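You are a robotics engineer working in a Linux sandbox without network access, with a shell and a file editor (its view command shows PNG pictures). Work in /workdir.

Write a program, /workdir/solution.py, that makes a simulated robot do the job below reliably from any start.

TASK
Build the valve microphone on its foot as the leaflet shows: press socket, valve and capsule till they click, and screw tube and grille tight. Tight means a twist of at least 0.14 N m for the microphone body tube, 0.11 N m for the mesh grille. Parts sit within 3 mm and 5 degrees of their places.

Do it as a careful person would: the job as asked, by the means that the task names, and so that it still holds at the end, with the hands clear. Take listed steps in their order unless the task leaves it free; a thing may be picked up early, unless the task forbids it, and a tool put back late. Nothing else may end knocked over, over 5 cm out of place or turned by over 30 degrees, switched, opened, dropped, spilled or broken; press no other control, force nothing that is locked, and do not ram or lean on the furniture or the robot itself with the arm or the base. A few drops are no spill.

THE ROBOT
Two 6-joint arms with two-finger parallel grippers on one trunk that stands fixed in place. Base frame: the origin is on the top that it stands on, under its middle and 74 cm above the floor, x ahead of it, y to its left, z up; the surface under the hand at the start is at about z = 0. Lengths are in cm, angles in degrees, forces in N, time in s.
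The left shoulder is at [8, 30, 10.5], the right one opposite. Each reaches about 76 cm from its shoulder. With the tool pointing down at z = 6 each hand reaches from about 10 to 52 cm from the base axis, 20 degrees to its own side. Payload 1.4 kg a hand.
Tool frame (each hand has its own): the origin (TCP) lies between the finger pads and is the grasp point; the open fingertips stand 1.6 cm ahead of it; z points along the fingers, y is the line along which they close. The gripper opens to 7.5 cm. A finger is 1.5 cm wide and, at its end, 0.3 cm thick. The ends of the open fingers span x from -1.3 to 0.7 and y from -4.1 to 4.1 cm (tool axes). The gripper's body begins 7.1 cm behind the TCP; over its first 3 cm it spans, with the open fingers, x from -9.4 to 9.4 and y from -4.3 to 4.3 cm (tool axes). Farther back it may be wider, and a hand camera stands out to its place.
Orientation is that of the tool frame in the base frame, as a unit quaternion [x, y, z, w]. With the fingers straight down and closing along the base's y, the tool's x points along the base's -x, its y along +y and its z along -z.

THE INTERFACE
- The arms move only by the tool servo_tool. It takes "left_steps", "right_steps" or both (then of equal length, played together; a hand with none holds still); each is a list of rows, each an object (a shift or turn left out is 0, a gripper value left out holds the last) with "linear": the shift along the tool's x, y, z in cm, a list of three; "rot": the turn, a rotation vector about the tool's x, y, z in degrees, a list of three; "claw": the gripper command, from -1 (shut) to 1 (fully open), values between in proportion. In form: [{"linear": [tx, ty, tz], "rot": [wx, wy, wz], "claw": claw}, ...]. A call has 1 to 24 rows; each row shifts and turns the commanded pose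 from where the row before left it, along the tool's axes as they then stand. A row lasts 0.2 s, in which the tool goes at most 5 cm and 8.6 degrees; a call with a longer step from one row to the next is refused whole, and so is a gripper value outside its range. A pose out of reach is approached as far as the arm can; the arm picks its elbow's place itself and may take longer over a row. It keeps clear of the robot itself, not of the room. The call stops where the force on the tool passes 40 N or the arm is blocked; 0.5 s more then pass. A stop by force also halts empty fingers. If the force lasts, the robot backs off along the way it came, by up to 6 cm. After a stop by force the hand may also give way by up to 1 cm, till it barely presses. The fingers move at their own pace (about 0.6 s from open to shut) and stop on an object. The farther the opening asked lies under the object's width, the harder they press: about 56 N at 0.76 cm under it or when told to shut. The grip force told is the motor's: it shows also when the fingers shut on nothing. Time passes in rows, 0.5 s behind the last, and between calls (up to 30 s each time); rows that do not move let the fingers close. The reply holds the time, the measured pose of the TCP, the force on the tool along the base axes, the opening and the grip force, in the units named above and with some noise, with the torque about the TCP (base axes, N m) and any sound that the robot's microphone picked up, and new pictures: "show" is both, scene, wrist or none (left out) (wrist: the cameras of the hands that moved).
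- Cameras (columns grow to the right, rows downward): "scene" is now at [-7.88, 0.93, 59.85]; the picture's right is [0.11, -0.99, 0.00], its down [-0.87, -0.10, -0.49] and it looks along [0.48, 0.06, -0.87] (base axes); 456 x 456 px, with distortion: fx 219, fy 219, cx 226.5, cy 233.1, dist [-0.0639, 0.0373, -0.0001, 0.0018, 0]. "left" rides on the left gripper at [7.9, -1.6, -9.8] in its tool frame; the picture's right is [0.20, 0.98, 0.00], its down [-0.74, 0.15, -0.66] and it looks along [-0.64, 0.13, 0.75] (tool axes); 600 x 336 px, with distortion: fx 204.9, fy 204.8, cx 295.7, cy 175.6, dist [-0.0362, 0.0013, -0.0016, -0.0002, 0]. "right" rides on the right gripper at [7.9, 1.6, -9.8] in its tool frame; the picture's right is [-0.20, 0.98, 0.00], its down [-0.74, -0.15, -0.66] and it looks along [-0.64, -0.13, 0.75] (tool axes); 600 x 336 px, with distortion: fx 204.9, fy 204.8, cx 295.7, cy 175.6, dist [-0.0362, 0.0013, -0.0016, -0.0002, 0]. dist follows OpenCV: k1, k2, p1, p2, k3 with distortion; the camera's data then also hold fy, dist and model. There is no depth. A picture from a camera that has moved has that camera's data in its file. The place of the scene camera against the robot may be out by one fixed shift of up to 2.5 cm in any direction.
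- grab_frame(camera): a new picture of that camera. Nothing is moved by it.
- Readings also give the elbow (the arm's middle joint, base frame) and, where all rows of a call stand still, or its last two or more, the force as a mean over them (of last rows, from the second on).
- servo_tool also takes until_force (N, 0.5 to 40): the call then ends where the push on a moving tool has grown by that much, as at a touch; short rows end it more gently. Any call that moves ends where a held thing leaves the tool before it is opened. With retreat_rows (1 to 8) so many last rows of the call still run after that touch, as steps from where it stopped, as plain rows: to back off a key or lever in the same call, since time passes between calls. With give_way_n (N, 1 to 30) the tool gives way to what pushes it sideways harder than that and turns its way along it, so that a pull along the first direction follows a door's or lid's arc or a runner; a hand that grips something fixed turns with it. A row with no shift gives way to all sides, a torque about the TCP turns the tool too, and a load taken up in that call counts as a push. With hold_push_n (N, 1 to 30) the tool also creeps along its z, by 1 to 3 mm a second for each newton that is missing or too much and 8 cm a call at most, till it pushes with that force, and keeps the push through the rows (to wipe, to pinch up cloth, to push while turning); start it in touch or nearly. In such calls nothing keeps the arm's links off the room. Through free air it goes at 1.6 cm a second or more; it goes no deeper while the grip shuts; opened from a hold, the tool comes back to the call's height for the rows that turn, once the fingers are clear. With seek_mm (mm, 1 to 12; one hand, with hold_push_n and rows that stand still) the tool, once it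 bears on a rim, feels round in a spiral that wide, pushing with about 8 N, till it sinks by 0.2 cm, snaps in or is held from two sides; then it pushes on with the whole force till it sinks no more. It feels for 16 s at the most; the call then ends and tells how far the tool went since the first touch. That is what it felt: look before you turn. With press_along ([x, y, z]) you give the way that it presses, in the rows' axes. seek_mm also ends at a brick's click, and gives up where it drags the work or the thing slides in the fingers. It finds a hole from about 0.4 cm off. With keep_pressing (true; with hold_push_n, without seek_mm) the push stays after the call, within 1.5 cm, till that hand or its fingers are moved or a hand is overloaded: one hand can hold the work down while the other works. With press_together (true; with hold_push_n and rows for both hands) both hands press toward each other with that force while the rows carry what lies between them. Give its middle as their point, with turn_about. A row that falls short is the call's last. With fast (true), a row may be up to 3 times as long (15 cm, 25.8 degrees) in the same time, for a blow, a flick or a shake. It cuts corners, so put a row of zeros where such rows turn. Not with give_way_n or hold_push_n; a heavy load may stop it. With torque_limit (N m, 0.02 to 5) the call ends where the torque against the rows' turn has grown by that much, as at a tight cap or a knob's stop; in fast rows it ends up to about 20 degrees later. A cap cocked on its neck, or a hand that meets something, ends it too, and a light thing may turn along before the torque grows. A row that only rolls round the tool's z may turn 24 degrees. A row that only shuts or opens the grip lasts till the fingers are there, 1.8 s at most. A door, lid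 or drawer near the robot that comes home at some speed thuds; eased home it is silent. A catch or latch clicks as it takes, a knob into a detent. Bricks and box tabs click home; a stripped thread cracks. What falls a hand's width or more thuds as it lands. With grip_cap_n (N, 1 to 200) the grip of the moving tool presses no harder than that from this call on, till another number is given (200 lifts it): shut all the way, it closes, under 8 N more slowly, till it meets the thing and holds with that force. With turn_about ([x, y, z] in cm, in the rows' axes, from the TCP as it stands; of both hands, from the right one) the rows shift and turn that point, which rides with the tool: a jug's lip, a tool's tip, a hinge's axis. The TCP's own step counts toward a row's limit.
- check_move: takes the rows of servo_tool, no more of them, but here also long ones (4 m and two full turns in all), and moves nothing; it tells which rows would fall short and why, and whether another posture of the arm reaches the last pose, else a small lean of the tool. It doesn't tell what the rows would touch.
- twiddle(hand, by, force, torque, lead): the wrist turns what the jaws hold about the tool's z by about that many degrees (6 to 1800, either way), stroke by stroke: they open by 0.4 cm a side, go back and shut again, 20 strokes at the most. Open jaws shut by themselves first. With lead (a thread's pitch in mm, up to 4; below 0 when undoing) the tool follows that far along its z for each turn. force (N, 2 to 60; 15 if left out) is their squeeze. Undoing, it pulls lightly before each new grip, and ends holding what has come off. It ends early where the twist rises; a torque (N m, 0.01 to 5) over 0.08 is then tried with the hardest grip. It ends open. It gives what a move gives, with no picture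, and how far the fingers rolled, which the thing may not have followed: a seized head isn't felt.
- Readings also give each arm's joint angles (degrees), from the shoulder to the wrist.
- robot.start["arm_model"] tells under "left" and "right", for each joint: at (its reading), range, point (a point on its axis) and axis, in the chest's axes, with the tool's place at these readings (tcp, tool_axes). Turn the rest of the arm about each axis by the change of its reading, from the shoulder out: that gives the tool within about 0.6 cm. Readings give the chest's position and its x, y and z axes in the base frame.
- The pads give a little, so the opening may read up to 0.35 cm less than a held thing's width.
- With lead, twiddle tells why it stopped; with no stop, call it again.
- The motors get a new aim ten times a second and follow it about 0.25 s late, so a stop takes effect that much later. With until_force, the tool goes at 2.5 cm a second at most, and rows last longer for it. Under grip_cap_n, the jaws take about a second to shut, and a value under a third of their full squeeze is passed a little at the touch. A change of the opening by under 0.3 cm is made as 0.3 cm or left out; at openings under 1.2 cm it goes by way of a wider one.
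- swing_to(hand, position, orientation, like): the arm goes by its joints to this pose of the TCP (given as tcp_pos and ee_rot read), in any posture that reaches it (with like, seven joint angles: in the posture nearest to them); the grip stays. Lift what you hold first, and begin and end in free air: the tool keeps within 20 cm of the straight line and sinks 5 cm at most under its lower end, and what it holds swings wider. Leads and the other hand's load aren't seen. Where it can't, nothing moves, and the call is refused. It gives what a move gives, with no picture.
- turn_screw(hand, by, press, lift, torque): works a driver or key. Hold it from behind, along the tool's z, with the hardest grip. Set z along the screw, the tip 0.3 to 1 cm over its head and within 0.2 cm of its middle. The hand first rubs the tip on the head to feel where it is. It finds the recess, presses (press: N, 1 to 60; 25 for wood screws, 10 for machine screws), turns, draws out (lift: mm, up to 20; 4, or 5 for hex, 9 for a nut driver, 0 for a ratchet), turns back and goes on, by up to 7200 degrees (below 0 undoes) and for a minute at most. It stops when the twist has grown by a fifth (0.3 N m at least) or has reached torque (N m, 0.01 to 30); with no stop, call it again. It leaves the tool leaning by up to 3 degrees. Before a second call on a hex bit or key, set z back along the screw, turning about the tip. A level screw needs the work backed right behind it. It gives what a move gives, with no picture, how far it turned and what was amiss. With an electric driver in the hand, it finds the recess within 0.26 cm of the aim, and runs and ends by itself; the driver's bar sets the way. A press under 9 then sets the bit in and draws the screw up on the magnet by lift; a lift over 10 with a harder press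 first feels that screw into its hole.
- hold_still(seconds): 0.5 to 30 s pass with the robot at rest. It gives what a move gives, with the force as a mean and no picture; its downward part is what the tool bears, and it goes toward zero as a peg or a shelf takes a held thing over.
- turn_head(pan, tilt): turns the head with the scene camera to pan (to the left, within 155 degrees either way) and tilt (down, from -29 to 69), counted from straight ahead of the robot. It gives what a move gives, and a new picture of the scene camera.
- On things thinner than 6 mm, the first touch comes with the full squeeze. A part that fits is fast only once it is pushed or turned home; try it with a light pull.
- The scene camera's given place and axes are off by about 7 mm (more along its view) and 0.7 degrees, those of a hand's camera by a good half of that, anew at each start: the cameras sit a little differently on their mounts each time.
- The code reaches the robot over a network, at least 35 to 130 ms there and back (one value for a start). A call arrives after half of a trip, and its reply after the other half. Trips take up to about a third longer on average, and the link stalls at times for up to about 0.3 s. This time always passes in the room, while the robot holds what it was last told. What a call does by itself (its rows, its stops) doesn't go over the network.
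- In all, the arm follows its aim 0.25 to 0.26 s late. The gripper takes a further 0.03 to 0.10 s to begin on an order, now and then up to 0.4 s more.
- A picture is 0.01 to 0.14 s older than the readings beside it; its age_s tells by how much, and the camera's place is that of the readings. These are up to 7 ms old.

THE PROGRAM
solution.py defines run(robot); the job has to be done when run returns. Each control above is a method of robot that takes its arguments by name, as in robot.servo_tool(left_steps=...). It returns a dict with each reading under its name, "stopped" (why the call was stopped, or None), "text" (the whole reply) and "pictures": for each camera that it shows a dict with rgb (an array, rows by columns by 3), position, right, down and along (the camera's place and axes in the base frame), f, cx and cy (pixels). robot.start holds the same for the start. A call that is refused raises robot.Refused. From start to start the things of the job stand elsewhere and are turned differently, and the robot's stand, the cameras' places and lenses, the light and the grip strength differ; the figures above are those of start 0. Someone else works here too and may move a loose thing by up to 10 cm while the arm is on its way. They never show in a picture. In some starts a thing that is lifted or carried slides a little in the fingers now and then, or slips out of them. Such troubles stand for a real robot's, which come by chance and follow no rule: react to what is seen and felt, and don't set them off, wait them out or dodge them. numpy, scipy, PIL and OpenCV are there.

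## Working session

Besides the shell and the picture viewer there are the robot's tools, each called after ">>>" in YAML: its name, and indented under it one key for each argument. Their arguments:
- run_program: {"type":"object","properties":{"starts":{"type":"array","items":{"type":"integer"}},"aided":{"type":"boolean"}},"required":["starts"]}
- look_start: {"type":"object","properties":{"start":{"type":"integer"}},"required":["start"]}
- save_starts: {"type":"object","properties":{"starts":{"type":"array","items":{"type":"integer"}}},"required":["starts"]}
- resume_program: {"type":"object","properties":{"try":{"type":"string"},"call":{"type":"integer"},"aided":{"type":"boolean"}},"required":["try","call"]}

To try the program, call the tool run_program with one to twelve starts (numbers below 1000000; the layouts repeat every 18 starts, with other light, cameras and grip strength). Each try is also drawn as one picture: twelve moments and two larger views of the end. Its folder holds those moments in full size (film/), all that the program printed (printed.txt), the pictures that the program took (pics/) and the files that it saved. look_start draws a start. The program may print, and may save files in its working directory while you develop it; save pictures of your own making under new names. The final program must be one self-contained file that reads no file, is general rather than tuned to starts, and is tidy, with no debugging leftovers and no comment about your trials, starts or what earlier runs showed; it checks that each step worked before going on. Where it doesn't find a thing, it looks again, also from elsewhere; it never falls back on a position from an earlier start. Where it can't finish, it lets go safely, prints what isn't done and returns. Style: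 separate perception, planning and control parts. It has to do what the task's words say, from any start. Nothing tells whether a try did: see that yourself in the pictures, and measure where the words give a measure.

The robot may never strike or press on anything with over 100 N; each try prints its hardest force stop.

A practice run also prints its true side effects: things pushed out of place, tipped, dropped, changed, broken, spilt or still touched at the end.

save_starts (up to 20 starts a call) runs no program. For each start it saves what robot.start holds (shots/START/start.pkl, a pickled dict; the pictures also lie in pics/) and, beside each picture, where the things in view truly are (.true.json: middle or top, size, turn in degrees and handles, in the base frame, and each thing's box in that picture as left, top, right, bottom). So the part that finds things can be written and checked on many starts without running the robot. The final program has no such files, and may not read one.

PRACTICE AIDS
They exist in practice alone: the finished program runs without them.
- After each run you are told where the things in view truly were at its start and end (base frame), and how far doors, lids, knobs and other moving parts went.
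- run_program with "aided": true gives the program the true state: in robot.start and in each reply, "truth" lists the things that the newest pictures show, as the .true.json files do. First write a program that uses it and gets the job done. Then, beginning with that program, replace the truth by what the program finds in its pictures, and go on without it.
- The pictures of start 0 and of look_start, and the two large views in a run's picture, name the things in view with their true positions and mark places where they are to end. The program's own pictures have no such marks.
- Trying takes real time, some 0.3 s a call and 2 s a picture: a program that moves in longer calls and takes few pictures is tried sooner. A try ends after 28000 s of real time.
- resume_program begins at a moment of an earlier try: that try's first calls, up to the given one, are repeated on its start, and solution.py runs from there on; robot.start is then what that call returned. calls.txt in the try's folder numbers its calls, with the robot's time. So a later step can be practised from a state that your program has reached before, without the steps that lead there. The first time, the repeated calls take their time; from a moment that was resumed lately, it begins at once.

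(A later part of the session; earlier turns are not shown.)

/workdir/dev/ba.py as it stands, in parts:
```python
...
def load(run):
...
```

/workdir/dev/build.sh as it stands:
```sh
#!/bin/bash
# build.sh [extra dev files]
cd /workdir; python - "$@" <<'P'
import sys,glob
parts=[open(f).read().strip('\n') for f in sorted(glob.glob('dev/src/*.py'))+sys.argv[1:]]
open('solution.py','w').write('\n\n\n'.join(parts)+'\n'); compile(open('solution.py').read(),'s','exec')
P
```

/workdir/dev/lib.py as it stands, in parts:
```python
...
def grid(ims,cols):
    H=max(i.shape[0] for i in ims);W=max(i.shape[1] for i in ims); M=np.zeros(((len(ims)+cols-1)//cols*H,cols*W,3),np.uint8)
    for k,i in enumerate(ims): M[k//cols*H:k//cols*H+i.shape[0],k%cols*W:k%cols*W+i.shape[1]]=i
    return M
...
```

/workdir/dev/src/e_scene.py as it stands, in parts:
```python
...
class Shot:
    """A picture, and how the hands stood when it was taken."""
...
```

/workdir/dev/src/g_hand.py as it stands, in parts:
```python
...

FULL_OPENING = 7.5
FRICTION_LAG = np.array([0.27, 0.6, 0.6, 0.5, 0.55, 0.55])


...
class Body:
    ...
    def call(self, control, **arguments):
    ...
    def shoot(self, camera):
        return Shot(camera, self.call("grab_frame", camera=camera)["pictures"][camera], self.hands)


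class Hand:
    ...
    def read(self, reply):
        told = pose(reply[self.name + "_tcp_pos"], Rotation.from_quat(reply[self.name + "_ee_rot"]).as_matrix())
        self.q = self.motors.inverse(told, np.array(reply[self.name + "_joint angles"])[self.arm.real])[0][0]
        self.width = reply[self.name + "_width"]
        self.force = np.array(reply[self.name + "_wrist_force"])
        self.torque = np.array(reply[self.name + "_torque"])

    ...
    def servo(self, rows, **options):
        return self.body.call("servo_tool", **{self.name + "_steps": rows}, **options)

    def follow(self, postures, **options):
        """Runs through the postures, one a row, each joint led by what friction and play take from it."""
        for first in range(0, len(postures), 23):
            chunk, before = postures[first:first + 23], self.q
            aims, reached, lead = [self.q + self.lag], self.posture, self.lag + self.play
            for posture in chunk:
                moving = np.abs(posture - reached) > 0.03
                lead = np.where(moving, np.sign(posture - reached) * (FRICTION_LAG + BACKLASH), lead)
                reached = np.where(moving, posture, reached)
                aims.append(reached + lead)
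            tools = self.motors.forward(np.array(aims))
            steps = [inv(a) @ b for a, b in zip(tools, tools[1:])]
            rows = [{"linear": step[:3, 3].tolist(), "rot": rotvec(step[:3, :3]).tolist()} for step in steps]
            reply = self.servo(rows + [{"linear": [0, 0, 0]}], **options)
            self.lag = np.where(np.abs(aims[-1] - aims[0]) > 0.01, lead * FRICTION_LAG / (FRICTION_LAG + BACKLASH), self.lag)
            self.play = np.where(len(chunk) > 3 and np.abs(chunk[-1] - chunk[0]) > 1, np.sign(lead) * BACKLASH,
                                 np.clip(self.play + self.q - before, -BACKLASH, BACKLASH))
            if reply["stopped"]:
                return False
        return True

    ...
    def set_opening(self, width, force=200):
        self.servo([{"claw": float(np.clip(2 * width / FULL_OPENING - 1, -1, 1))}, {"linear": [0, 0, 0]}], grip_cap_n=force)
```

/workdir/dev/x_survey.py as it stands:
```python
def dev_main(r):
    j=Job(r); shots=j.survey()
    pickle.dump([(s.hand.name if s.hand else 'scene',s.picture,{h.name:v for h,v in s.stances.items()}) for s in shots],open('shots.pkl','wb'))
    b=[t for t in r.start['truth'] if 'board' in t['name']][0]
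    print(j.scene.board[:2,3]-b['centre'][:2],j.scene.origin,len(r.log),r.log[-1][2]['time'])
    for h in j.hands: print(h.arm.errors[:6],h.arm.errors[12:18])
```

```bash
cd /workdir/dev; cat lib.py fake.py; ls ../runs ../runs/008_start0 2>/dev/null | head -60; ls ../runs/007_start0; python - <<'P'
import pickle
l=pickle.load(open('/workdir/runs/008_start0/log.pkl','rb'))
for n,k,o in l[-3:]:
    print(n,{a:(b if not a.endswith('steps') else len(b)) for a,b in k.items()},list(o.keys()))
    print(o.get('text'))
P
```

```text
import pickle,glob,sys,json,time,os
D='/workdir/dev/src/'
for f in sorted(glob.glob(D+'*.py')):
    if os.path.basename(f)<os.environ.get('UPTO','z'): exec(compile(open(f).read(),f,'exec'))
np.set_printoptions(precision=2,suppress=True,linewidth=200)
def grid(ims,cols):
    H=max(i.shape[0] for i in ims);W=max(i.shape[1] for i in ims); M=np.zeros(((len(ims)+cols-1)//cols*H,cols*W,3),np.uint8)
    for k,i in enumerate(ims): M[k//cols*H:k//cols*H+i.shape[0],k%cols*W:k%cols*W+i.shape[1]]=i
    return M
def crop(v,c,r,pts=(),n=300,label='',gamma=.75):
    u=v.project(np.array(c,float)); r=r*v.focal[0]/max(v.depth(np.array(c,float)),3); k=n/2/r; M=np.array([[k,0,n/2-k*u[0]],[0,k,n/2-k*u[1]]])
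    im=cv2.warpAffine((255*(v.rgb[...,::-1]/255.)**gamma).astype(np.uint8),M,(n,n),flags=cv2.INTER_CUBIC)
    for P,col in zip(pts,[(0,255,0),(0,0,255),(255,255,0),(255,0,255)]*5):
        for w in v.project(P)@M[:,:2].T+M[:,2]:
            if np.abs(w).max()<1e4: cv2.circle(im,(int(round(w[0])),int(round(w[1]))),1,col,-1)
    im=im[::-1,::-1].copy() if v.size[0]==600 else im
    cv2.putText(im,label,(2,12),0,.42,(0,255,255),1); return im
def cam_pose(p): return pose(p['position'],nearest_rotation(np.column_stack([p['right'],p['down'],p['along']])))
def read_pose(o,h): return pose(o[h+'_tcp_pos'],Rotation.from_quat(o[h+'_ee_rot']).as_matrix())
NAMES={'microphone foot':'foot','output transformer':'transformer','valve socket':'socket','glass valve':'valve','microphone body tube':'tube','microphone capsule':'capsule','mesh grille':'grille','foam pop shield':'foam'}
"""kinematic stand-in for the robot, for dry runs"""
import sys;sys.path.insert(0,'/workdir/dev')
from lib import *
class Fake:
    class Refused(Exception): pass
    def __init__(s,n):
        s.start=pickle.load(open(f'/workdir/shots/{n}/start.pkl','rb')); s.o=dict(s.start); s.a={h:Arm(s.start['arm_model'][h],np.array(s.start['chest position'])) for h in('left','right')}; s.n=0
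    def servo_tool(s,**k):
        s.n+=1
        for h in s.a:
            T=read_pose(s.o,h); q=np.array(s.o[h+'_joint angles']); a=s.a[h]
            for r in k.get(h+'_steps',[]):
                assert norm(r.get('linear',[0]))<5 and norm(r.get('rot',[0]))<8.6,r
                T=T@pose(r.get('linear',[0,0,0]),rot(r.get('rot',[0,0,0]))); q[a.real]=a.inverse(T,q[a.real])[0][0]; s.o['time']+=.1
                if 'claw' in r: s.o[h+'_width']=(r['claw']+1)*3.75
            s.o[h+'_tcp_pos']=T[:3,3]; s.o[h+'_ee_rot']=Rotation.from_matrix(T[:3,:3]).as_quat(); s.o[h+'_joint angles']=q
        return dict(s.o)
    def grab_frame(s,camera): print(camera,[s.o[h+'_tcp_pos'] for h in s.a],s.o.get(camera+'_joint angles')); return dict(s.o)
if __name__=='__main__':
    t=time.time(); r=Fake(int(sys.argv[1])); j=Job(r); j.scene.calibrate=lambda s:0; j.survey(); print(time.time()-t,r.n,r.o['time'],j.scene.board[:3,3],j.scene.head_error)
../runs:
002_start1
003_start0
004_start0
005_start0
005_start8
006_start0
007_start0
007_start10
007_start9
008_start0
008_start1
008_start10
008_start11
008_start2
008_start3
008_start4
008_start5
008_start6
008_start7
008_start8
008_start9

../runs/008_start0:
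calls.txt
film
film.png
log.pkl
pics
printed.txt
solution.py
calls.txt
film
film.png
log.pkl
pics
printed.txt
solution.py
servo_tool {'right_steps': 12} ['stopped', 'text', 'time', 'left_tcp_pos', 'left_ee_rot', 'left_wrist_force', 'left_torque', 'left_width', 'left_finger_force', 'left_joint angles', 'left_elbow', 'right_tcp_pos', 'right_ee_rot', 'right_wrist_force', 'right_torque', 'right_width', 'right_finger_force', 'right_joint angles', 'right_elbow', "right joints allow a turn about the tool's z of", 'chest position', 'chest axes', 'head pan, tilt', 'truth', 'pictures']
time: 9.0
left_tcp_pos: [29.96, 30.12, 21.64]
left_ee_rot: [-0.002, 0.988, 0.002, 0.156]
left_wrist_force: [1.6, -0.2, 1.6]
left_torque: [-0.08, -0.05, 0.0]
left_width: 7.5
left_finger_force: 0.1
left_joint angles: [-0.2, -10.2, 0.0, 92.2, 80.1, 90.2, 0.0]
left_elbow: [3.29, 29.99, 36.5]
right_tcp_pos: [27.3, -45.2, 23.72]
right_ee_rot: [0.294, 0.928, -0.076, 0.217]
right_wrist_force: [0.0, 0.7, -2.1]
right_torque: [0.05, 0.09, -0.01]
right_width: 7.5
right_finger_force: 0.0
right_joint angles: [-34.9, -11.9, 0.0, 90.3, 75.0, 90.9, 0.0]
right_elbow: [3.2, -28.0, 36.31]
right joints allow a turn about the tool's z of: [120.0, -120.0]
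chest position: [-0.02, -0.0, 10.49]
chest axes: [[1.0, 0.0, 0.0], [0.0, 1.0, 0.0], [0.0, 0.0, 1.0]]
head pan, tilt: [6.5, 60.9]
servo_tool {'left_steps': 18} ['stopped', 'text', 'time', 'left_tcp_pos', 'left_ee_rot', 'left_wrist_force', 'left_torque', 'left_width', 'left_finger_force', 'left_joint angles', 'left_elbow', 'right_tcp_pos', 'right_ee_rot', 'right_wrist_force', 'right_torque', 'right_width', 'right_finger_force', 'right_joint angles', 'right_elbow', "left joints allow a turn about the tool's z of", 'chest position', 'chest axes', 'head pan, tilt', 'truth', 'pictures']
time: 13.3
left_tcp_pos: [20.64, 20.07, 18.44]
left_ee_rot: [0.532, 0.839, -0.06, 0.097]
left_wrist_force: [2.3, -1.4, 2.1]
left_torque: [0.03, -0.06, 0.04]
left_width: 7.5
left_finger_force: 0.0
left_joint angles: [35.0, -20.8, 0.0, 106.8, 82.5, 83.6, -29.0]
left_elbow: [-0.01, 34.2, 35.18]
right_tcp_pos: [27.33, -45.2, 23.77]
right_ee_rot: [0.294, 0.927, -0.077, 0.219]
right_wrist_force: [0.4, 0.4, -2.6]
right_torque: [-0.02, 0.04, -0.04]
right_width: 7.5
right_finger_force: 0.2
right_joint angles: [-34.9, -11.9, 0.0, 90.2, 75.0, 90.9, 0.0]
right_elbow: [3.2, -28.0, 36.31]
left joints allow a turn about the tool's z of: [90.0, -150.0]
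chest position: [-0.02, -0.0, 10.49]
chest axes: [[1.0, 0.0, 0.0], [0.0, 1.0, 0.0], [0.0, 0.0, 1.0]]
head pan, tilt: [6.5, 60.9]
grab_frame {'camera': 'left'} ['stopped', 'text', 'taken', 'truth', 'pictures']
taken
```

View /workdir/start0/pics/000_scene.png

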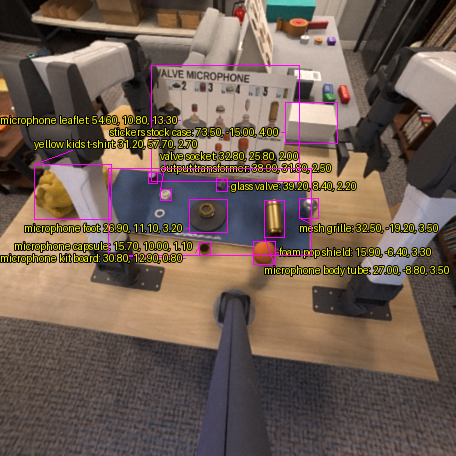

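```bash
cd /workdir/dev; python - <<'P'
import re
s=open('src/g_hand.py').read()
s=s.replace('''        return Shot(camera, self.call("grab_frame", camera=camera)["pictures"][camera], self.hands)''','''        hand = next((hand for hand in self.hands if hand.name == camera), None)
        reply = hand.servo([REST], show="wrist") if hand else self.left.servo([REST], show="scene")
        return Shot(camera, reply["pictures"][camera], self.hands)''')
s=s.replace('FULL_OPENING = 7.5\n','FULL_OPENING = 7.5\nREST = {"linear": [0, 0, 0]}\n').replace('rows + [{"linear": [0, 0, 0]}]','rows + [REST]').replace('}, {"linear": [0, 0, 0]}], grip','}, REST], grip')
open('src/g_hand.py','w').write(s)
P
cat > zdev.py <<'P'
import pickle, time, traceback
class Logged:
    def __init__(s,robot): s.r=robot; s.start=robot.start; s.Refused=robot.Refused; s.log=[('start',{},robot.start)]
    def __getattr__(s,n):
        def f(**k):
            o=getattr(s.r,n)(**k); s.log.append((n,k,o)); return o
        return f
def run(robot):
    np.set_printoptions(precision=2,suppress=True,linewidth=200)
    r=Logged(robot)
    try: dev_main(r)
    except Exception as e:
        open('trace.txt','w').write(traceback.format_exc()); print('EXC',repr(e),[(f.name,f.lineno) for f in traceback.extract_tb(e.__traceback__)[-3:]])
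    finally: pickle.dump(r.log,open('log.pkl','wb'))
P
cd ..; dev/build.sh dev/zdev.py dev/x_survey.py
```

```text
(no output)
```

>>> run_program:
  starts: [0]
  aided: true

```text
start 0: the program ran to its end; ended at 48 s after 19 calls; force stops 0; side effects: none; picture: runs/009_start0/film.png
truly, at the start (base frame, cm): microphone foot middle [26.9, 11.1, 3.2], turned -102.0 degrees; output transformer middle [38.9, 31.8, 2.5], turned 127.0 degrees; foam pop shield middle [15.9, -6.4, 3.3], turned -170.0 degrees; valve socket middle [32.8, 25.8, 2.0], turned 16.0 degrees; glass valve middle [39.2, 8.4, 2.2], turned -174.0 degrees; microphone body tube middle [27.0, -8.8, 3.5], turned -179.0 degrees; microphone capsule middle [15.7, 10.0, 1.1], turned 101.0 degrees; mesh grille middle [32.5, -19.2, 3.5], turned 0.0 degrees; microphone kit board middle [30.8, 12.9, 0.8], turned -90.0 degrees; microphone leaflet middle [54.6, 10.8, 13.3], turned -90.0 degrees; yellow kids t-shirt middle [31.2, 57.7, 2.7], its own corners (two of the hem, then the upper outer ends) [[24.3, 59.2, 0.1], [37.8, 68.7, 0.7], [38.8, 55.0, 0.2], [31.0, 56.4, 0.1]], the middle of its top edge [37.4, 54.9, 0.6], 20% lying open; stickers stock case middle [73.5, -15.0, 4.0], turned 0.0 degrees
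truly, at the end (base frame, cm): microphone foot middle [26.9, 11.1, 3.2], turned -102.0 degrees; output transformer middle [38.9, 31.8, 2.5], turned 127.0 degrees; foam pop shield middle [15.9, -6.4, 3.3], turned -170.0 degrees; valve socket middle [32.8, 25.8, 2.0], turned 16.0 degrees; glass valve middle [39.2, 8.4, 2.2], turned -174.0 degrees; microphone body tube middle [27.0, -8.8, 3.5], turned -179.0 degrees; microphone capsule middle [15.7, 10.0, 1.1], turned 101.0 degrees; mesh grille middle [32.5, -19.2, 3.5], turned 0.0 degrees; yellow kids t-shirt middle [31.2, 57.7, 2.7], its own corners (two of the hem, then the upper outer ends) [[24.3, 59.2, 0.1], [37.8, 68.7, 0.7], [38.8, 55.0, 0.2], [31.0, 56.4, 0.1]], the middle of its top edge [37.4, 54.9, 0.6], 20% lying open; microphone kit board middle [30.8, 12.9, 0.8], turned -90.0 degrees
[ 1.35 -0.26] [ 1.1  -0.32  0.  ] 20 47.9
[-0.01 -0.   -0.21 -3.49 -0.06 -1.6 ] [ 0.   -0.    0.09 -0.08 -0.46 -0.47]
[-0.08 -0.03 -0.1  -0.72  0.29 -5.31] [ 0.58  0.45  0.03 -0.11 -0.8  -0.6 ]
```

>>> run_program:
  starts: [1,2,3,4,5,9,11,15,16,17]
  aided: true

```text
start 1: the program ran to its end; ended at 46 s after 19 calls; force stops 0; side effects: none; picture: runs/010_start1/film.png
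truly, at the start (base frame, cm): microphone foot middle [28.3, -1.3, 3.2], turned 90.0 degrees; output transformer middle [27.4, 23.1, 2.5], turned 102.0 degrees; foam pop shield middle [25.3, -14.6, 3.9], turned -90.0 degrees; valve socket middle [37.0, 24.0, 2.0], turned 108.0 degrees; glass valve middle [39.4, 6.1, 2.2], turned 71.0 degrees; microphone body tube middle [39.1, -1.8, 3.5], turned -130.0 degrees; microphone capsule middle [19.6, 10.9, 2.2], turned 46.0 degrees; mesh grille middle [37.5, -23.7, 3.5], turned 177.0 degrees; microphone leaflet middle [53.9, 7.9, 13.3], turned -90.0 degrees; microphone kit board middle [30.8, 7.9, 0.8], turned -90.0 degrees; yellow kids t-shirt middle [31.2, 52.7, 2.7], its own corners (two of the hem, then the upper outer ends) [[24.3, 54.2, 0.1], [37.8, 63.7, 0.7], [38.8, 50.0, 0.2], [31.0, 51.4, 0.1]], the middle of its top edge [37.4, 49.9, 0.6], 20% lying open; stickers stock case middle [73.5, -20.0, 4.0], turned 0.0 degrees
truly, at the end (base frame, cm): microphone foot middle [28.3, -1.3, 3.2], turned 90.0 degrees; output transformer middle [27.4, 23.1, 2.5], turned 102.0 degrees; foam pop shield middle [25.3, -14.6, 3.9], turned -90.0 degrees; valve socket middle [37.0, 24.0, 2.0], turned 108.0 degrees; glass valve middle [39.4, 6.1, 2.2], turned 71.0 degrees; microphone body tube middle [39.1, -1.8, 3.5], turned -130.0 degrees; microphone capsule middle [19.6, 10.9, 2.2], turned 46.0 degrees; mesh grille middle [37.5, -23.7, 3.5], turned 177.0 degrees; yellow kids t-shirt middle [31.2, 52.7, 2.7], its own corners (two of the hem, then the upper outer ends) [[24.3, 54.2, 0.1], [37.8, 63.7, 0.7], [38.8, 50.0, 0.2], [31.0, 51.4, 0.1]], the middle of its top edge [37.4, 49.9, 0.6], 20% lying open; microphone kit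 board middle [30.8, 7.9, 0.8], turned -90.0 degrees
[0.85 1.55] [0.67 1.57 0.  ] 20 46.1
[ 0.06  0.3  -0.08 -0.44  1.07  1.58] [ 0.9   1.73 -0.08 -0.1  -0.84 -0.56]
[-0.1   0.06  0.05  0.45 -0.87 -0.84] [ 0.96  1.68 -0.18 -0.52 -1.13 -0.56]

start 2: the program ran to its end; ended at 38 s after 15 calls; force stops 0; side effects: none; picture: runs/010_start2/film.png
truly, at the start (base frame, cm): microphone foot middle [25.7, 13.8, 3.2], turned 171.0 degrees; output transformer middle [33.3, 25.9, 2.5], turned -27.0 degrees; foam pop shield middle [12.4, -9.2, 3.3], turned 70.0 degrees; valve socket middle [38.0, 3.5, 2.0], turned -179.0 degrees; glass valve middle [27.0, 31.8, 2.2], turned 90.0 degrees; microphone body tube middle [36.4, 12.7, 3.5], turned 152.0 degrees; microphone capsule middle [20.1, -5.0, 2.2], turned 87.0 degrees; mesh grille middle [27.4, -19.0, 3.5], turned -163.0 degrees; microphone leaflet middle [54.4, 15.6, 13.3], turned -89.0 degrees; microphone kit board middle [29.0, 11.9, 0.8], turned -94.0 degrees; yellow kids t-shirt middle [31.2, 57.7, 2.7], its own corners (two of the hem, then the upper outer ends) [[24.3, 59.2, 0.1], [37.8, 68.7, 0.7], [38.8, 55.0, 0.2], [31.0, 56.4, 0.1]], the middle of its top edge [37.4, 54.9, 0.6], 20% lying open; stickers stock case middle [73.5, -15.0, 4.0], turned 0.0 degrees
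truly, at the end (base frame, cm): microphone foot middle [25.7, 13.8, 3.2], turned 171.0 degrees; output transformer middle [33.3, 25.9, 2.5], turned -27.0 degrees; foam pop shield middle [12.4, -9.2, 3.3], turned 70.0 degrees; valve socket middle [38.0, 3.5, 2.0], turned -179.0 degrees; glass valve middle [27.0, 31.8, 2.2], turned 90.0 degrees; microphone body tube middle [36.4, 12.7, 3.5], turned 152.0 degrees; microphone capsule middle [20.1, -5.0, 2.2], turned 87.0 degrees; mesh grille middle [27.4, -19.0, 3.5], turned -163.0 degrees; yellow kids t-shirt middle [31.2, 57.7, 2.7], its own corners (two of the hem, then the upper outer ends) [[24.3, 59.2, 0.1], [37.8, 68.7, 0.7], [38.8, 55.0, 0.2], [31.0, 56.4, 0.1]], the middle of its top edge [37.4, 54.9, 0.6], 20% lying open; microphone kit board middle [29.0, 11.9, 0.8], turned -94.0 degrees; microphone leaflet middle [54.4, 15.6, 13.3], turned -89.0 degrees
EXC TypeError("unsupported operand type(s) for -: 'NoneType' and 'float'") [('go', 1047), ('route', 865), ('passable', 856)]

start 3: the program ran to its end; ended at 45 s after 19 calls; force stops 0; side effects: none; picture: runs/010_start3/film.png
truly, at the start (base frame, cm): microphone foot middle [26.0, 12.8, 3.2], turned 162.0 degrees; output transformer middle [40.7, 8.5, 2.5], turned -109.0 degrees; foam pop shield middle [25.9, -11.2, 3.9], turned 165.0 degrees; valve socket middle [25.7, 32.2, 2.0], turned 144.0 degrees; glass valve middle [36.5, 13.8, 2.2], turned -48.0 degrees; microphone body tube middle [32.2, -1.4, 3.5], turned 12.0 degrees; microphone capsule middle [21.9, 1.1, 2.2], turned -112.0 degrees; mesh grille middle [41.5, -16.6, 3.5], turned 39.0 degrees; microphone leaflet middle [53.9, 12.9, 13.3], turned -90.0 degrees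; microphone kit board middle [30.8, 12.9, 0.8], turned -90.0 degrees; yellow kids t-shirt middle [31.2, 57.7, 2.7], its own corners (two of the hem, then the upper outer ends) [[24.3, 59.2, 0.1], [37.8, 68.7, 0.7], [38.8, 55.0, 0.2], [31.0, 56.4, 0.1]], the middle of its top edge [37.4, 54.9, 0.6], 20% lying open; stickers stock case middle [73.5, -15.0, 4.0], turned 0.0 degrees
truly, at the end (base frame, cm): microphone foot middle [26.0, 12.8, 3.2], turned 162.0 degrees; output transformer middle [40.7, 8.5, 2.5], turned -109.0 degrees; foam pop shield middle [25.9, -11.2, 3.9], turned 165.0 degrees; valve socket middle [25.7, 32.2, 2.0], turned 144.0 degrees; glass valve middle [36.5, 13.8, 2.2], turned -48.0 degrees; microphone body tube middle [32.2, -1.4, 3.5], turned 12.0 degrees; microphone capsule middle [21.9, 1.1, 2.2], turned -112.0 degrees; mesh grille middle [41.5, -16.6, 3.5], turned 39.0 degrees; yellow kids t-shirt middle [31.2, 57.7, 2.7], its own corners (two of the hem, then the upper outer ends) [[24.3, 59.2, 0.1], [37.8, 68.7, 0.7], [38.8, 55.0, 0.2], [31.0, 56.4, 0.1]], the middle of its top edge [37.4, 54.9, 0.6], 20% lying open; microphone kit board middle [30.8, 12.9, 0.8], turned -90.0 degrees
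[ 2.43 -0.06] [2.38 0.13 0.  ] 20 45.4
[-0.05  0.11 -0.14 -3.66  0.75 -3.66] [ 0.74 -0.32  0.23 -0.12 -0.41 -0.04]
[-0.15 -0.19 -0.07 -2.05 -2.35 -1.07] [ 1.79 -0.28 -0.02 -0.48 -0.68 -0.4 ]

start 4: the program ran to its end; ended at 56 s after 20 calls; force stops 0; side effects: none; picture: runs/010_start4/film.png
truly, at the start (base frame, cm): microphone foot middle [30.2, 3.7, 3.2], turned -98.0 degrees; output transformer middle [25.7, 18.5, 2.5], turned -6.0 degrees; foam pop shield middle [11.9, -15.5, 3.6], turned 115.0 degrees; valve socket middle [21.1, 24.6, 2.0], turned -65.0 degrees; glass valve middle [27.7, -6.7, 2.1], turned -85.0 degrees; microphone body tube middle [33.1, 19.8, 3.5], turned 26.0 degrees; microphone capsule middle [11.0, 16.8, 1.1], turned 62.0 degrees; mesh grille middle [18.9, -25.3, 3.5], turned 121.0 degrees; microphone leaflet middle [49.7, 7.9, 13.3], turned -91.0 degrees; microphone kit board middle [25.3, 5.2, 0.8], turned -90.0 degrees; stickers stock case middle [68.5, -20.0, 4.0], turned 0.0 degrees; yellow kids t-shirt middle [26.2, 52.7, 2.7], its own corners (two of the hem, then the upper outer ends) [[19.3, 54.2, 0.1], [32.8, 63.7, 0.7], [33.8, 50.0, 0.2], [26.0, 51.4, 0.1]], the middle of its top edge [32.4, 49.9, 0.6], 20% lying open
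truly, at the end (base frame, cm): microphone foot middle [30.2, 3.7, 3.2], turned -98.0 degrees; output transformer middle [25.7, 18.5, 2.5], turned -6.0 degrees; foam pop shield middle [11.9, -15.5, 3.6], turned 115.0 degrees; valve socket middle [21.1, 24.6, 2.0], turned -65.0 degrees; glass valve middle [27.7, -6.7, 2.1], turned -85.0 degrees; microphone body tube middle [33.1, 19.8, 3.5], turned 26.0 degrees; microphone capsule middle [11.0, 16.8, 1.1], turned 62.0 degrees; mesh grille middle [18.9, -25.3, 3.5], turned 121.0 degrees; yellow kids t-shirt middle [26.2, 52.7, 2.7], its own corners (two of the hem, then the upper outer ends) [[19.3, 54.2, 0.1], [32.8, 63.7, 0.7], [33.8, 50.0, 0.2], [26.0, 51.4, 0.1]], the middle of its top edge [32.4, 49.9, 0.6], 20% lying open; microphone leaflet middle [49.7, 7.9, 13.3], turned -91.0 degrees; microphone kit board middle [25.3, 5.2, 0.8], turned -90.0 degrees
[-0.76  0.09] [-0.8  0.3  0. ] 21 55.6
[-0.06  0.22  0.13  5.24 -1.62  1.57] [ 1.73  0.53 -0.22  0.08 -0.52  0.24]
[-0.05  0.09  0.02  0.35  1.22  2.3 ] [-0.7   0.18 -0.1  -0.07 -0.61 -0.02]

start 5: the program ran to its end; ended at 57 s after 21 calls; force stops 0; side effects: none; picture: runs/010_start5/film.png
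truly, at the start (base frame, cm): microphone foot middle [31.6, 10.2, 3.2], turned -14.0 degrees; output transformer middle [38.0, 28.3, 2.5], turned -95.0 degrees; foam pop shield middle [17.1, 17.3, 3.5], turned -40.0 degrees; valve socket middle [31.9, 29.4, 2.0], turned 47.0 degrees; glass valve middle [41.5, -2.0, 2.2], turned 64.0 degrees; microphone body tube middle [36.3, -5.1, 6.3], turned -90.0 degrees; microphone capsule middle [16.7, -2.9, 1.4], turned 70.0 degrees; mesh grille middle [37.7, -21.5, 3.5], turned 162.0 degrees; microphone leaflet middle [53.9, 7.9, 13.3], turned -90.0 degrees; microphone kit board middle [30.8, 7.9, 0.8], turned -90.0 degrees; yellow kids t-shirt middle [31.2, 52.7, 2.7], its own corners (two of the hem, then the upper outer ends) [[24.3, 54.2, 0.1], [37.8, 63.7, 0.7], [38.8, 50.0, 0.2], [31.0, 51.4, 0.1]], the middle of its top edge [37.4, 49.9, 0.6], 20% lying open; stickers stock case middle [73.5, -20.0, 4.0], turned 0.0 degrees
truly, at the end (base frame, cm): microphone foot middle [31.6, 10.2, 3.2], turned -14.0 degrees; output transformer middle [38.0, 28.3, 2.5], turned -95.0 degrees; foam pop shield middle [17.1, 17.3, 3.5], turned -40.0 degrees; valve socket middle [31.9, 29.4, 2.0], turned 47.0 degrees; glass valve middle [41.5, -2.0, 2.2], turned 64.0 degrees; microphone body tube middle [36.3, -5.1, 6.3], turned -90.0 degrees; microphone capsule middle [16.7, -2.9, 1.4], turned 70.0 degrees; mesh grille middle [37.7, -21.5, 3.5], turned 162.0 degrees; yellow kids t-shirt middle [31.2, 52.7, 2.7], its own corners (two of the hem, then the upper outer ends) [[24.3, 54.2, 0.1], [37.8, 63.7, 0.7], [38.8, 50.0, 0.2], [31.0, 51.4, 0.1]], the middle of its top edge [37.4, 49.9, 0.6], 20% lying open; microphone kit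 board middle [30.8, 7.9, 0.8], turned -90.0 degrees
[ 1.46 -1.37] [ 1.38 -1.59  0.  ] 22 56.8
[ 0.06  0.04  0.01  2.54 -1.89  2.75] [ 3.01 -0.58 -0.24  0.18 -0.5  -0.55]
[ 0.04  0.12 -0.04  2.74  1.61  1.45] [ 2.3  -1.19 -0.23 -0.02 -0.83  0.02]

start 9: the program ran to its end; ended at 51 s after 20 calls; force stops 0; side effects: none; picture: runs/010_start9/film.png
truly, at the start (base frame, cm): microphone foot middle [29.6, 10.0, 3.2], turned 68.0 degrees; output transformer middle [29.0, 25.4, 2.5], turned -82.0 degrees; foam pop shield middle [15.4, -15.3, 2.8], turned -39.0 degrees; valve socket middle [40.7, 27.4, 2.0], turned 83.0 degrees; glass valve middle [25.8, 20.9, 3.7], turned -90.0 degrees; microphone body tube middle [32.5, -4.6, 3.5], turned 100.0 degrees; microphone capsule middle [19.7, -5.6, 2.2], turned 28.0 degrees; mesh grille middle [35.9, -18.8, 3.5], turned 28.0 degrees; microphone leaflet middle [53.9, 7.9, 13.3], turned -90.0 degrees; microphone kit board middle [30.8, 7.9, 0.8], turned -90.0 degrees; yellow kids t-shirt middle [31.2, 52.7, 2.7], its own corners (two of the hem, then the upper outer ends) [[24.3, 54.2, 0.1], [37.8, 63.7, 0.7], [38.8, 50.0, 0.2], [31.0, 51.4, 0.1]], the middle of its top edge [37.4, 49.9, 0.6], 20% lying open; stickers stock case middle [73.5, -20.0, 4.0], turned 0.0 degrees
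truly, at the end (base frame, cm): microphone foot middle [29.6, 10.0, 3.2], turned 68.0 degrees; output transformer middle [29.0, 25.4, 2.5], turned -82.0 degrees; foam pop shield middle [15.4, -15.3, 2.8], turned -39.0 degrees; valve socket middle [40.7, 27.4, 2.0], turned 83.0 degrees; glass valve middle [25.8, 20.9, 3.7], turned -90.0 degrees; microphone body tube middle [32.5, -4.6, 3.5], turned 100.0 degrees; microphone capsule middle [19.7, -5.6, 2.2], turned 28.0 degrees; mesh grille middle [35.9, -18.8, 3.5], turned 28.0 degrees; yellow kids t-shirt middle [31.2, 52.7, 2.7], its own corners (two of the hem, then the upper outer ends) [[24.3, 54.2, 0.1], [37.8, 63.7, 0.7], [38.8, 50.0, 0.2], [31.0, 51.4, 0.1]], the middle of its top edge [37.4, 49.9, 0.6], 20% lying open; microphone kit board middle [30.8, 7.9, 0.8], turned -90.0 degrees
[-0.88  1.79] [-0.89  1.88  0.  ] 21 50.9
[-0.02  0.15  0.02  2.68  1.16 -1.88] [ 0.18  1.29 -0.21  0.2  -0.69  0.02]
[-0.04  0.12 -0.04 -0.32  0.33  0.99] [-0.62  1.58  0.14 -0.11 -0.46  0.61]

start 11: the program ran to its end; ended at 52 s after 20 calls; force stops 0; side effects: none; picture: runs/010_start11/film.png
truly, at the start (base frame, cm): microphone foot middle [28.3, 7.2, 3.2], turned 12.0 degrees; output transformer middle [40.0, 23.2, 2.5], turned -167.0 degrees; foam pop shield middle [15.4, -21.3, 3.3], turned 66.0 degrees; valve socket middle [32.3, 18.0, 2.0], turned 115.0 degrees; glass valve middle [26.8, 23.2, 2.2], turned 135.0 degrees; microphone body tube middle [35.5, -12.4, 3.5], turned 32.0 degrees; microphone capsule middle [16.9, -0.8, 1.5], turned -174.0 degrees; mesh grille middle [32.5, -25.2, 3.5], turned -69.0 degrees; yellow kids t-shirt middle [31.2, 47.7, 2.7], its own corners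 (two of the hem, then the upper outer ends) [[24.3, 49.2, 0.1], [37.8, 58.7, 0.7], [38.8, 45.0, 0.2], [31.0, 46.4, 0.1]], the middle of its top edge [37.4, 44.9, 0.6], 20% lying open; microphone leaflet middle [54.8, 5.2, 13.3], turned -90.0 degrees; microphone kit board middle [30.8, 2.9, 0.8], turned -90.0 degrees; stickers stock case middle [73.5, -25.0, 4.0], turned 0.0 degrees
truly, at the end (base frame, cm): microphone foot middle [28.3, 7.2, 3.2], turned 12.0 degrees; output transformer middle [40.0, 23.2, 2.5], turned -167.0 degrees; foam pop shield middle [15.4, -21.3, 3.3], turned 66.0 degrees; valve socket middle [32.3, 18.0, 2.0], turned 115.0 degrees; glass valve middle [26.8, 23.2, 2.2], turned 135.0 degrees; microphone body tube middle [35.5, -12.4, 3.5], turned 32.0 degrees; microphone capsule middle [16.9, -0.8, 1.5], turned -174.0 degrees; mesh grille middle [32.5, -25.2, 3.5], turned -69.0 degrees; yellow kids t-shirt middle [31.2, 47.7, 2.7], its own corners (two of the hem, then the upper outer ends) [[24.3, 49.2, 0.1], [37.8, 58.7, 0.7], [38.8, 45.0, 0.2], [31.0, 46.4, 0.1]], the middle of its top edge [37.4, 44.9, 0.6], 20% lying open
[0.84 1.29] [0.9  1.32 0.  ] 21 51.6
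[ 0.    0.07  0.03  1.81 -0.19 -1.53] [ 1.71  1.24 -0.16  0.05 -0.42 -0.12]
[ 0.06 -0.06 -0.02  2.23  1.   -1.15] [ 1.97  1.42 -0.21 -0.01 -0.39  0.64]

start 15: the program ran to its end; ended at 29 s after 10 calls; force stops 0; side effects: none; picture: runs/010_start15/film.png
truly, at the start (base frame, cm): microphone foot middle [28.6, 13.3, 3.2], turned 149.0 degrees; output transformer middle [41.1, 27.9, 2.5], turned 45.0 degrees; foam pop shield middle [20.0, -8.4, 3.9], turned -23.0 degrees; valve socket middle [25.9, 29.1, 2.0], turned -63.0 degrees; glass valve middle [40.8, 14.0, 2.2], turned 119.0 degrees; microphone body tube middle [38.4, -0.4, 3.5], turned 99.0 degrees; microphone capsule middle [15.6, 1.2, 1.7], turned 86.0 degrees; mesh grille middle [24.7, -17.7, 3.5], turned 73.0 degrees; microphone leaflet middle [54.7, 22.9, 13.3], turned -91.0 degrees; microphone kit board middle [30.8, 12.9, 0.8], turned -90.0 degrees; yellow kids t-shirt middle [31.2, 57.7, 2.7], its own corners (two of the hem, then the upper outer ends) [[24.3, 59.2, 0.1], [37.8, 68.7, 0.7], [38.8, 55.0, 0.2], [31.0, 56.4, 0.1]], the middle of its top edge [37.4, 54.9, 0.6], 20% lying open; stickers stock case middle [73.5, -15.0, 4.0], turned 0.0 degrees
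truly, at the end (base frame, cm): microphone foot middle [28.6, 13.3, 3.2], turned 149.0 degrees; output transformer middle [41.1, 27.9, 2.5], turned 45.0 degrees; foam pop shield middle [20.0, -8.4, 3.9], turned -23.0 degrees; valve socket middle [25.9, 29.1, 2.0], turned -63.0 degrees; glass valve middle [40.8, 14.0, 2.2], turned 119.0 degrees; microphone body tube middle [38.4, -0.4, 3.5], turned 99.0 degrees; microphone capsule middle [15.6, 1.2, 1.7], turned 86.0 degrees; mesh grille middle [24.7, -17.7, 3.5], turned 73.0 degrees; yellow kids t-shirt middle [31.2, 57.7, 2.7], its own corners (two of the hem, then the upper outer ends) [[24.3, 59.2, 0.1], [37.8, 68.7, 0.7], [38.8, 55.0, 0.2], [31.0, 56.4, 0.1]], the middle of its top edge [37.4, 54.9, 0.6], 20% lying open; microphone leaflet middle [54.7, 22.9, 13.3], turned -91.0 degrees; microphone kit board middle [30.8, 12.9, 0.8], turned -90.0 degrees
EXC TypeError("unsupported operand type(s) for -: 'NoneType' and 'float'") [('go', 1047), ('route', 865), ('passable', 856)]

start 16: the program ran to its end; ended at 39 s after 15 calls; force stops 0; side effects: none; picture: runs/010_start16/film.png
truly, at the start (base frame, cm): microphone foot middle [27.9, 1.4, 3.2], turned -73.0 degrees; output transformer middle [30.5, 19.0, 2.5], turned -166.0 degrees; foam pop shield middle [16.3, -19.7, 3.9], turned 1.0 degrees; valve socket middle [21.5, 24.3, 2.0], turned 93.0 degrees; glass valve middle [25.4, 16.0, 2.2], turned 27.0 degrees; microphone body tube middle [26.7, -12.9, 3.5], turned 86.0 degrees; microphone capsule middle [10.9, 5.5, 1.1], turned 86.0 degrees; mesh grille middle [28.6, -29.0, 3.5], turned -155.0 degrees; yellow kids t-shirt middle [26.2, 47.7, 2.7], its own corners (two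 of the hem, then the upper outer ends) [[19.3, 49.2, 0.1], [32.8, 58.7, 0.7], [33.8, 45.0, 0.2], [26.0, 46.4, 0.1]], the middle of its top edge [32.4, 44.9, 0.6], 20% lying open; microphone leaflet middle [49.5, 3.0, 13.3], turned -91.0 degrees; stickers stock case middle [68.5, -25.0, 4.0], turned 0.0 degrees; microphone kit board middle [25.8, 2.9, 0.8], turned -90.0 degrees
truly, at the end (base frame, cm): microphone foot middle [27.9, 1.4, 3.2], turned -73.0 degrees; output transformer middle [30.5, 19.0, 2.5], turned -166.0 degrees; foam pop shield middle [16.3, -19.7, 3.9], turned 1.0 degrees; valve socket middle [21.5, 24.3, 2.0], turned 93.0 degrees; glass valve middle [25.4, 16.0, 2.2], turned 27.0 degrees; microphone body tube middle [26.7, -12.9, 3.5], turned 86.0 degrees; microphone capsule middle [10.9, 5.5, 1.1], turned 86.0 degrees; mesh grille middle [28.6, -29.0, 3.5], turned -155.0 degrees; yellow kids t-shirt middle [26.2, 47.7, 2.7], its own corners (two of the hem, then the upper outer ends) [[19.3, 49.2, 0.1], [32.8, 58.7, 0.7], [33.8, 45.0, 0.2], [26.0, 46.4, 0.1]], the middle of its top edge [32.4, 44.9, 0.6], 20% lying open; microphone kit board middle [25.8, 2.9, 0.8], turned -90.0 degrees; microphone leaflet middle [49.5, 3.0, 13.3], turned -91.0 degrees; stickers stock case middle [68.5, -25.0, 4.0], turned 0.0 degrees
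EXC TypeError("unsupported operand type(s) for -: 'NoneType' and 'float'") [('go', 1047), ('route', 865), ('passable', 856)]

start 17: the program ran to its end; ended at 58 s after 21 calls; force stops 0; side effects: none; picture: runs/010_start17/film.png
truly, at the start (base frame, cm): microphone foot middle [29.1, 2.8, 3.2], turned -90.0 degrees; output transformer middle [38.2, 23.5, 2.5], turned 20.0 degrees; foam pop shield middle [17.5, -14.9, 3.9], turned 32.0 degrees; valve socket middle [29.1, 15.4, 2.0], turned 104.0 degrees; glass valve middle [29.5, 21.0, 2.2], turned 93.0 degrees; microphone body tube middle [29.9, -10.1, 3.5], turned -145.0 degrees; microphone capsule middle [18.2, -7.0, 2.2], turned 71.0 degrees; mesh grille middle [31.2, -19.7, 3.5], turned -114.0 degrees; yellow kids t-shirt middle [31.2, 47.7, 2.7], its own corners (two of the hem, then the upper outer ends) [[24.3, 49.2, 0.1], [37.8, 58.7, 0.7], [38.8, 45.0, 0.2], [31.0, 46.4, 0.1]], the middle of its top edge [37.4, 44.9, 0.6], 20% lying open; microphone leaflet middle [53.9, 2.9, 13.3], turned -90.0 degrees; microphone kit board middle [29.1, 2.8, 0.8], turned -90.0 degrees; stickers stock case middle [73.5, -25.0, 4.0], turned 0.0 degrees
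truly, at the end (base frame, cm): microphone foot middle [29.1, 2.8, 3.2], turned -90.0 degrees; output transformer middle [38.2, 23.5, 2.5], turned 20.0 degrees; foam pop shield middle [17.5, -14.9, 3.9], turned 32.0 degrees; valve socket middle [29.1, 15.4, 2.0], turned 104.0 degrees; glass valve middle [29.5, 21.0, 2.2], turned 93.0 degrees; microphone body tube middle [29.9, -10.1, 3.5], turned -145.0 degrees; microphone capsule middle [18.2, -7.0, 2.2], turned 71.0 degrees; mesh grille middle [31.2, -19.7, 3.5], turned -114.0 degrees; yellow kids t-shirt middle [31.2, 47.7, 2.7], its own corners (two of the hem, then the upper outer ends) [[24.3, 49.2, 0.1], [37.8, 58.7, 0.7], [38.8, 45.0, 0.2], [31.0, 46.4, 0.1]], the middle of its top edge [37.4, 44.9, 0.6], 20% lying open
[ 0.09 -0.99] [ 0.05 -0.92  0.  ] 22 58.1
[-0.07  0.3  -0.01  1.67 -0.38 -0.63] [ 0.92 -0.88  0.04  0.1  -0.54 -0.2 ]
[ 0.13  0.09  0.06  1.43 -0.88 -2.41] [ 0.63 -1.11  0.07  0.   -0.17  0.21]
```

```bash
cd /workdir/dev; cat > v1.py <<'P'
from lib import *
sh=pickle.load(open(sys.argv[1]+'/shots.pkl','rb'))
ims=[p['rgb'][...,::-1] if n=='scene' else p['rgb'][::-1,::-1,::-1] for n,p,s in sh[3:-1]]
sc=sh[-1][1]['rgb'][...,::-1]
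cv2.imwrite('/tmp/a.png',grid(ims+[cv2.resize(sc[120:288,80:380],None,fx=2,fy=2,interpolation=cv2.INTER_CUBIC)],2))
P
python v1.py ../runs/010_start11
```

```text
(no output)
```

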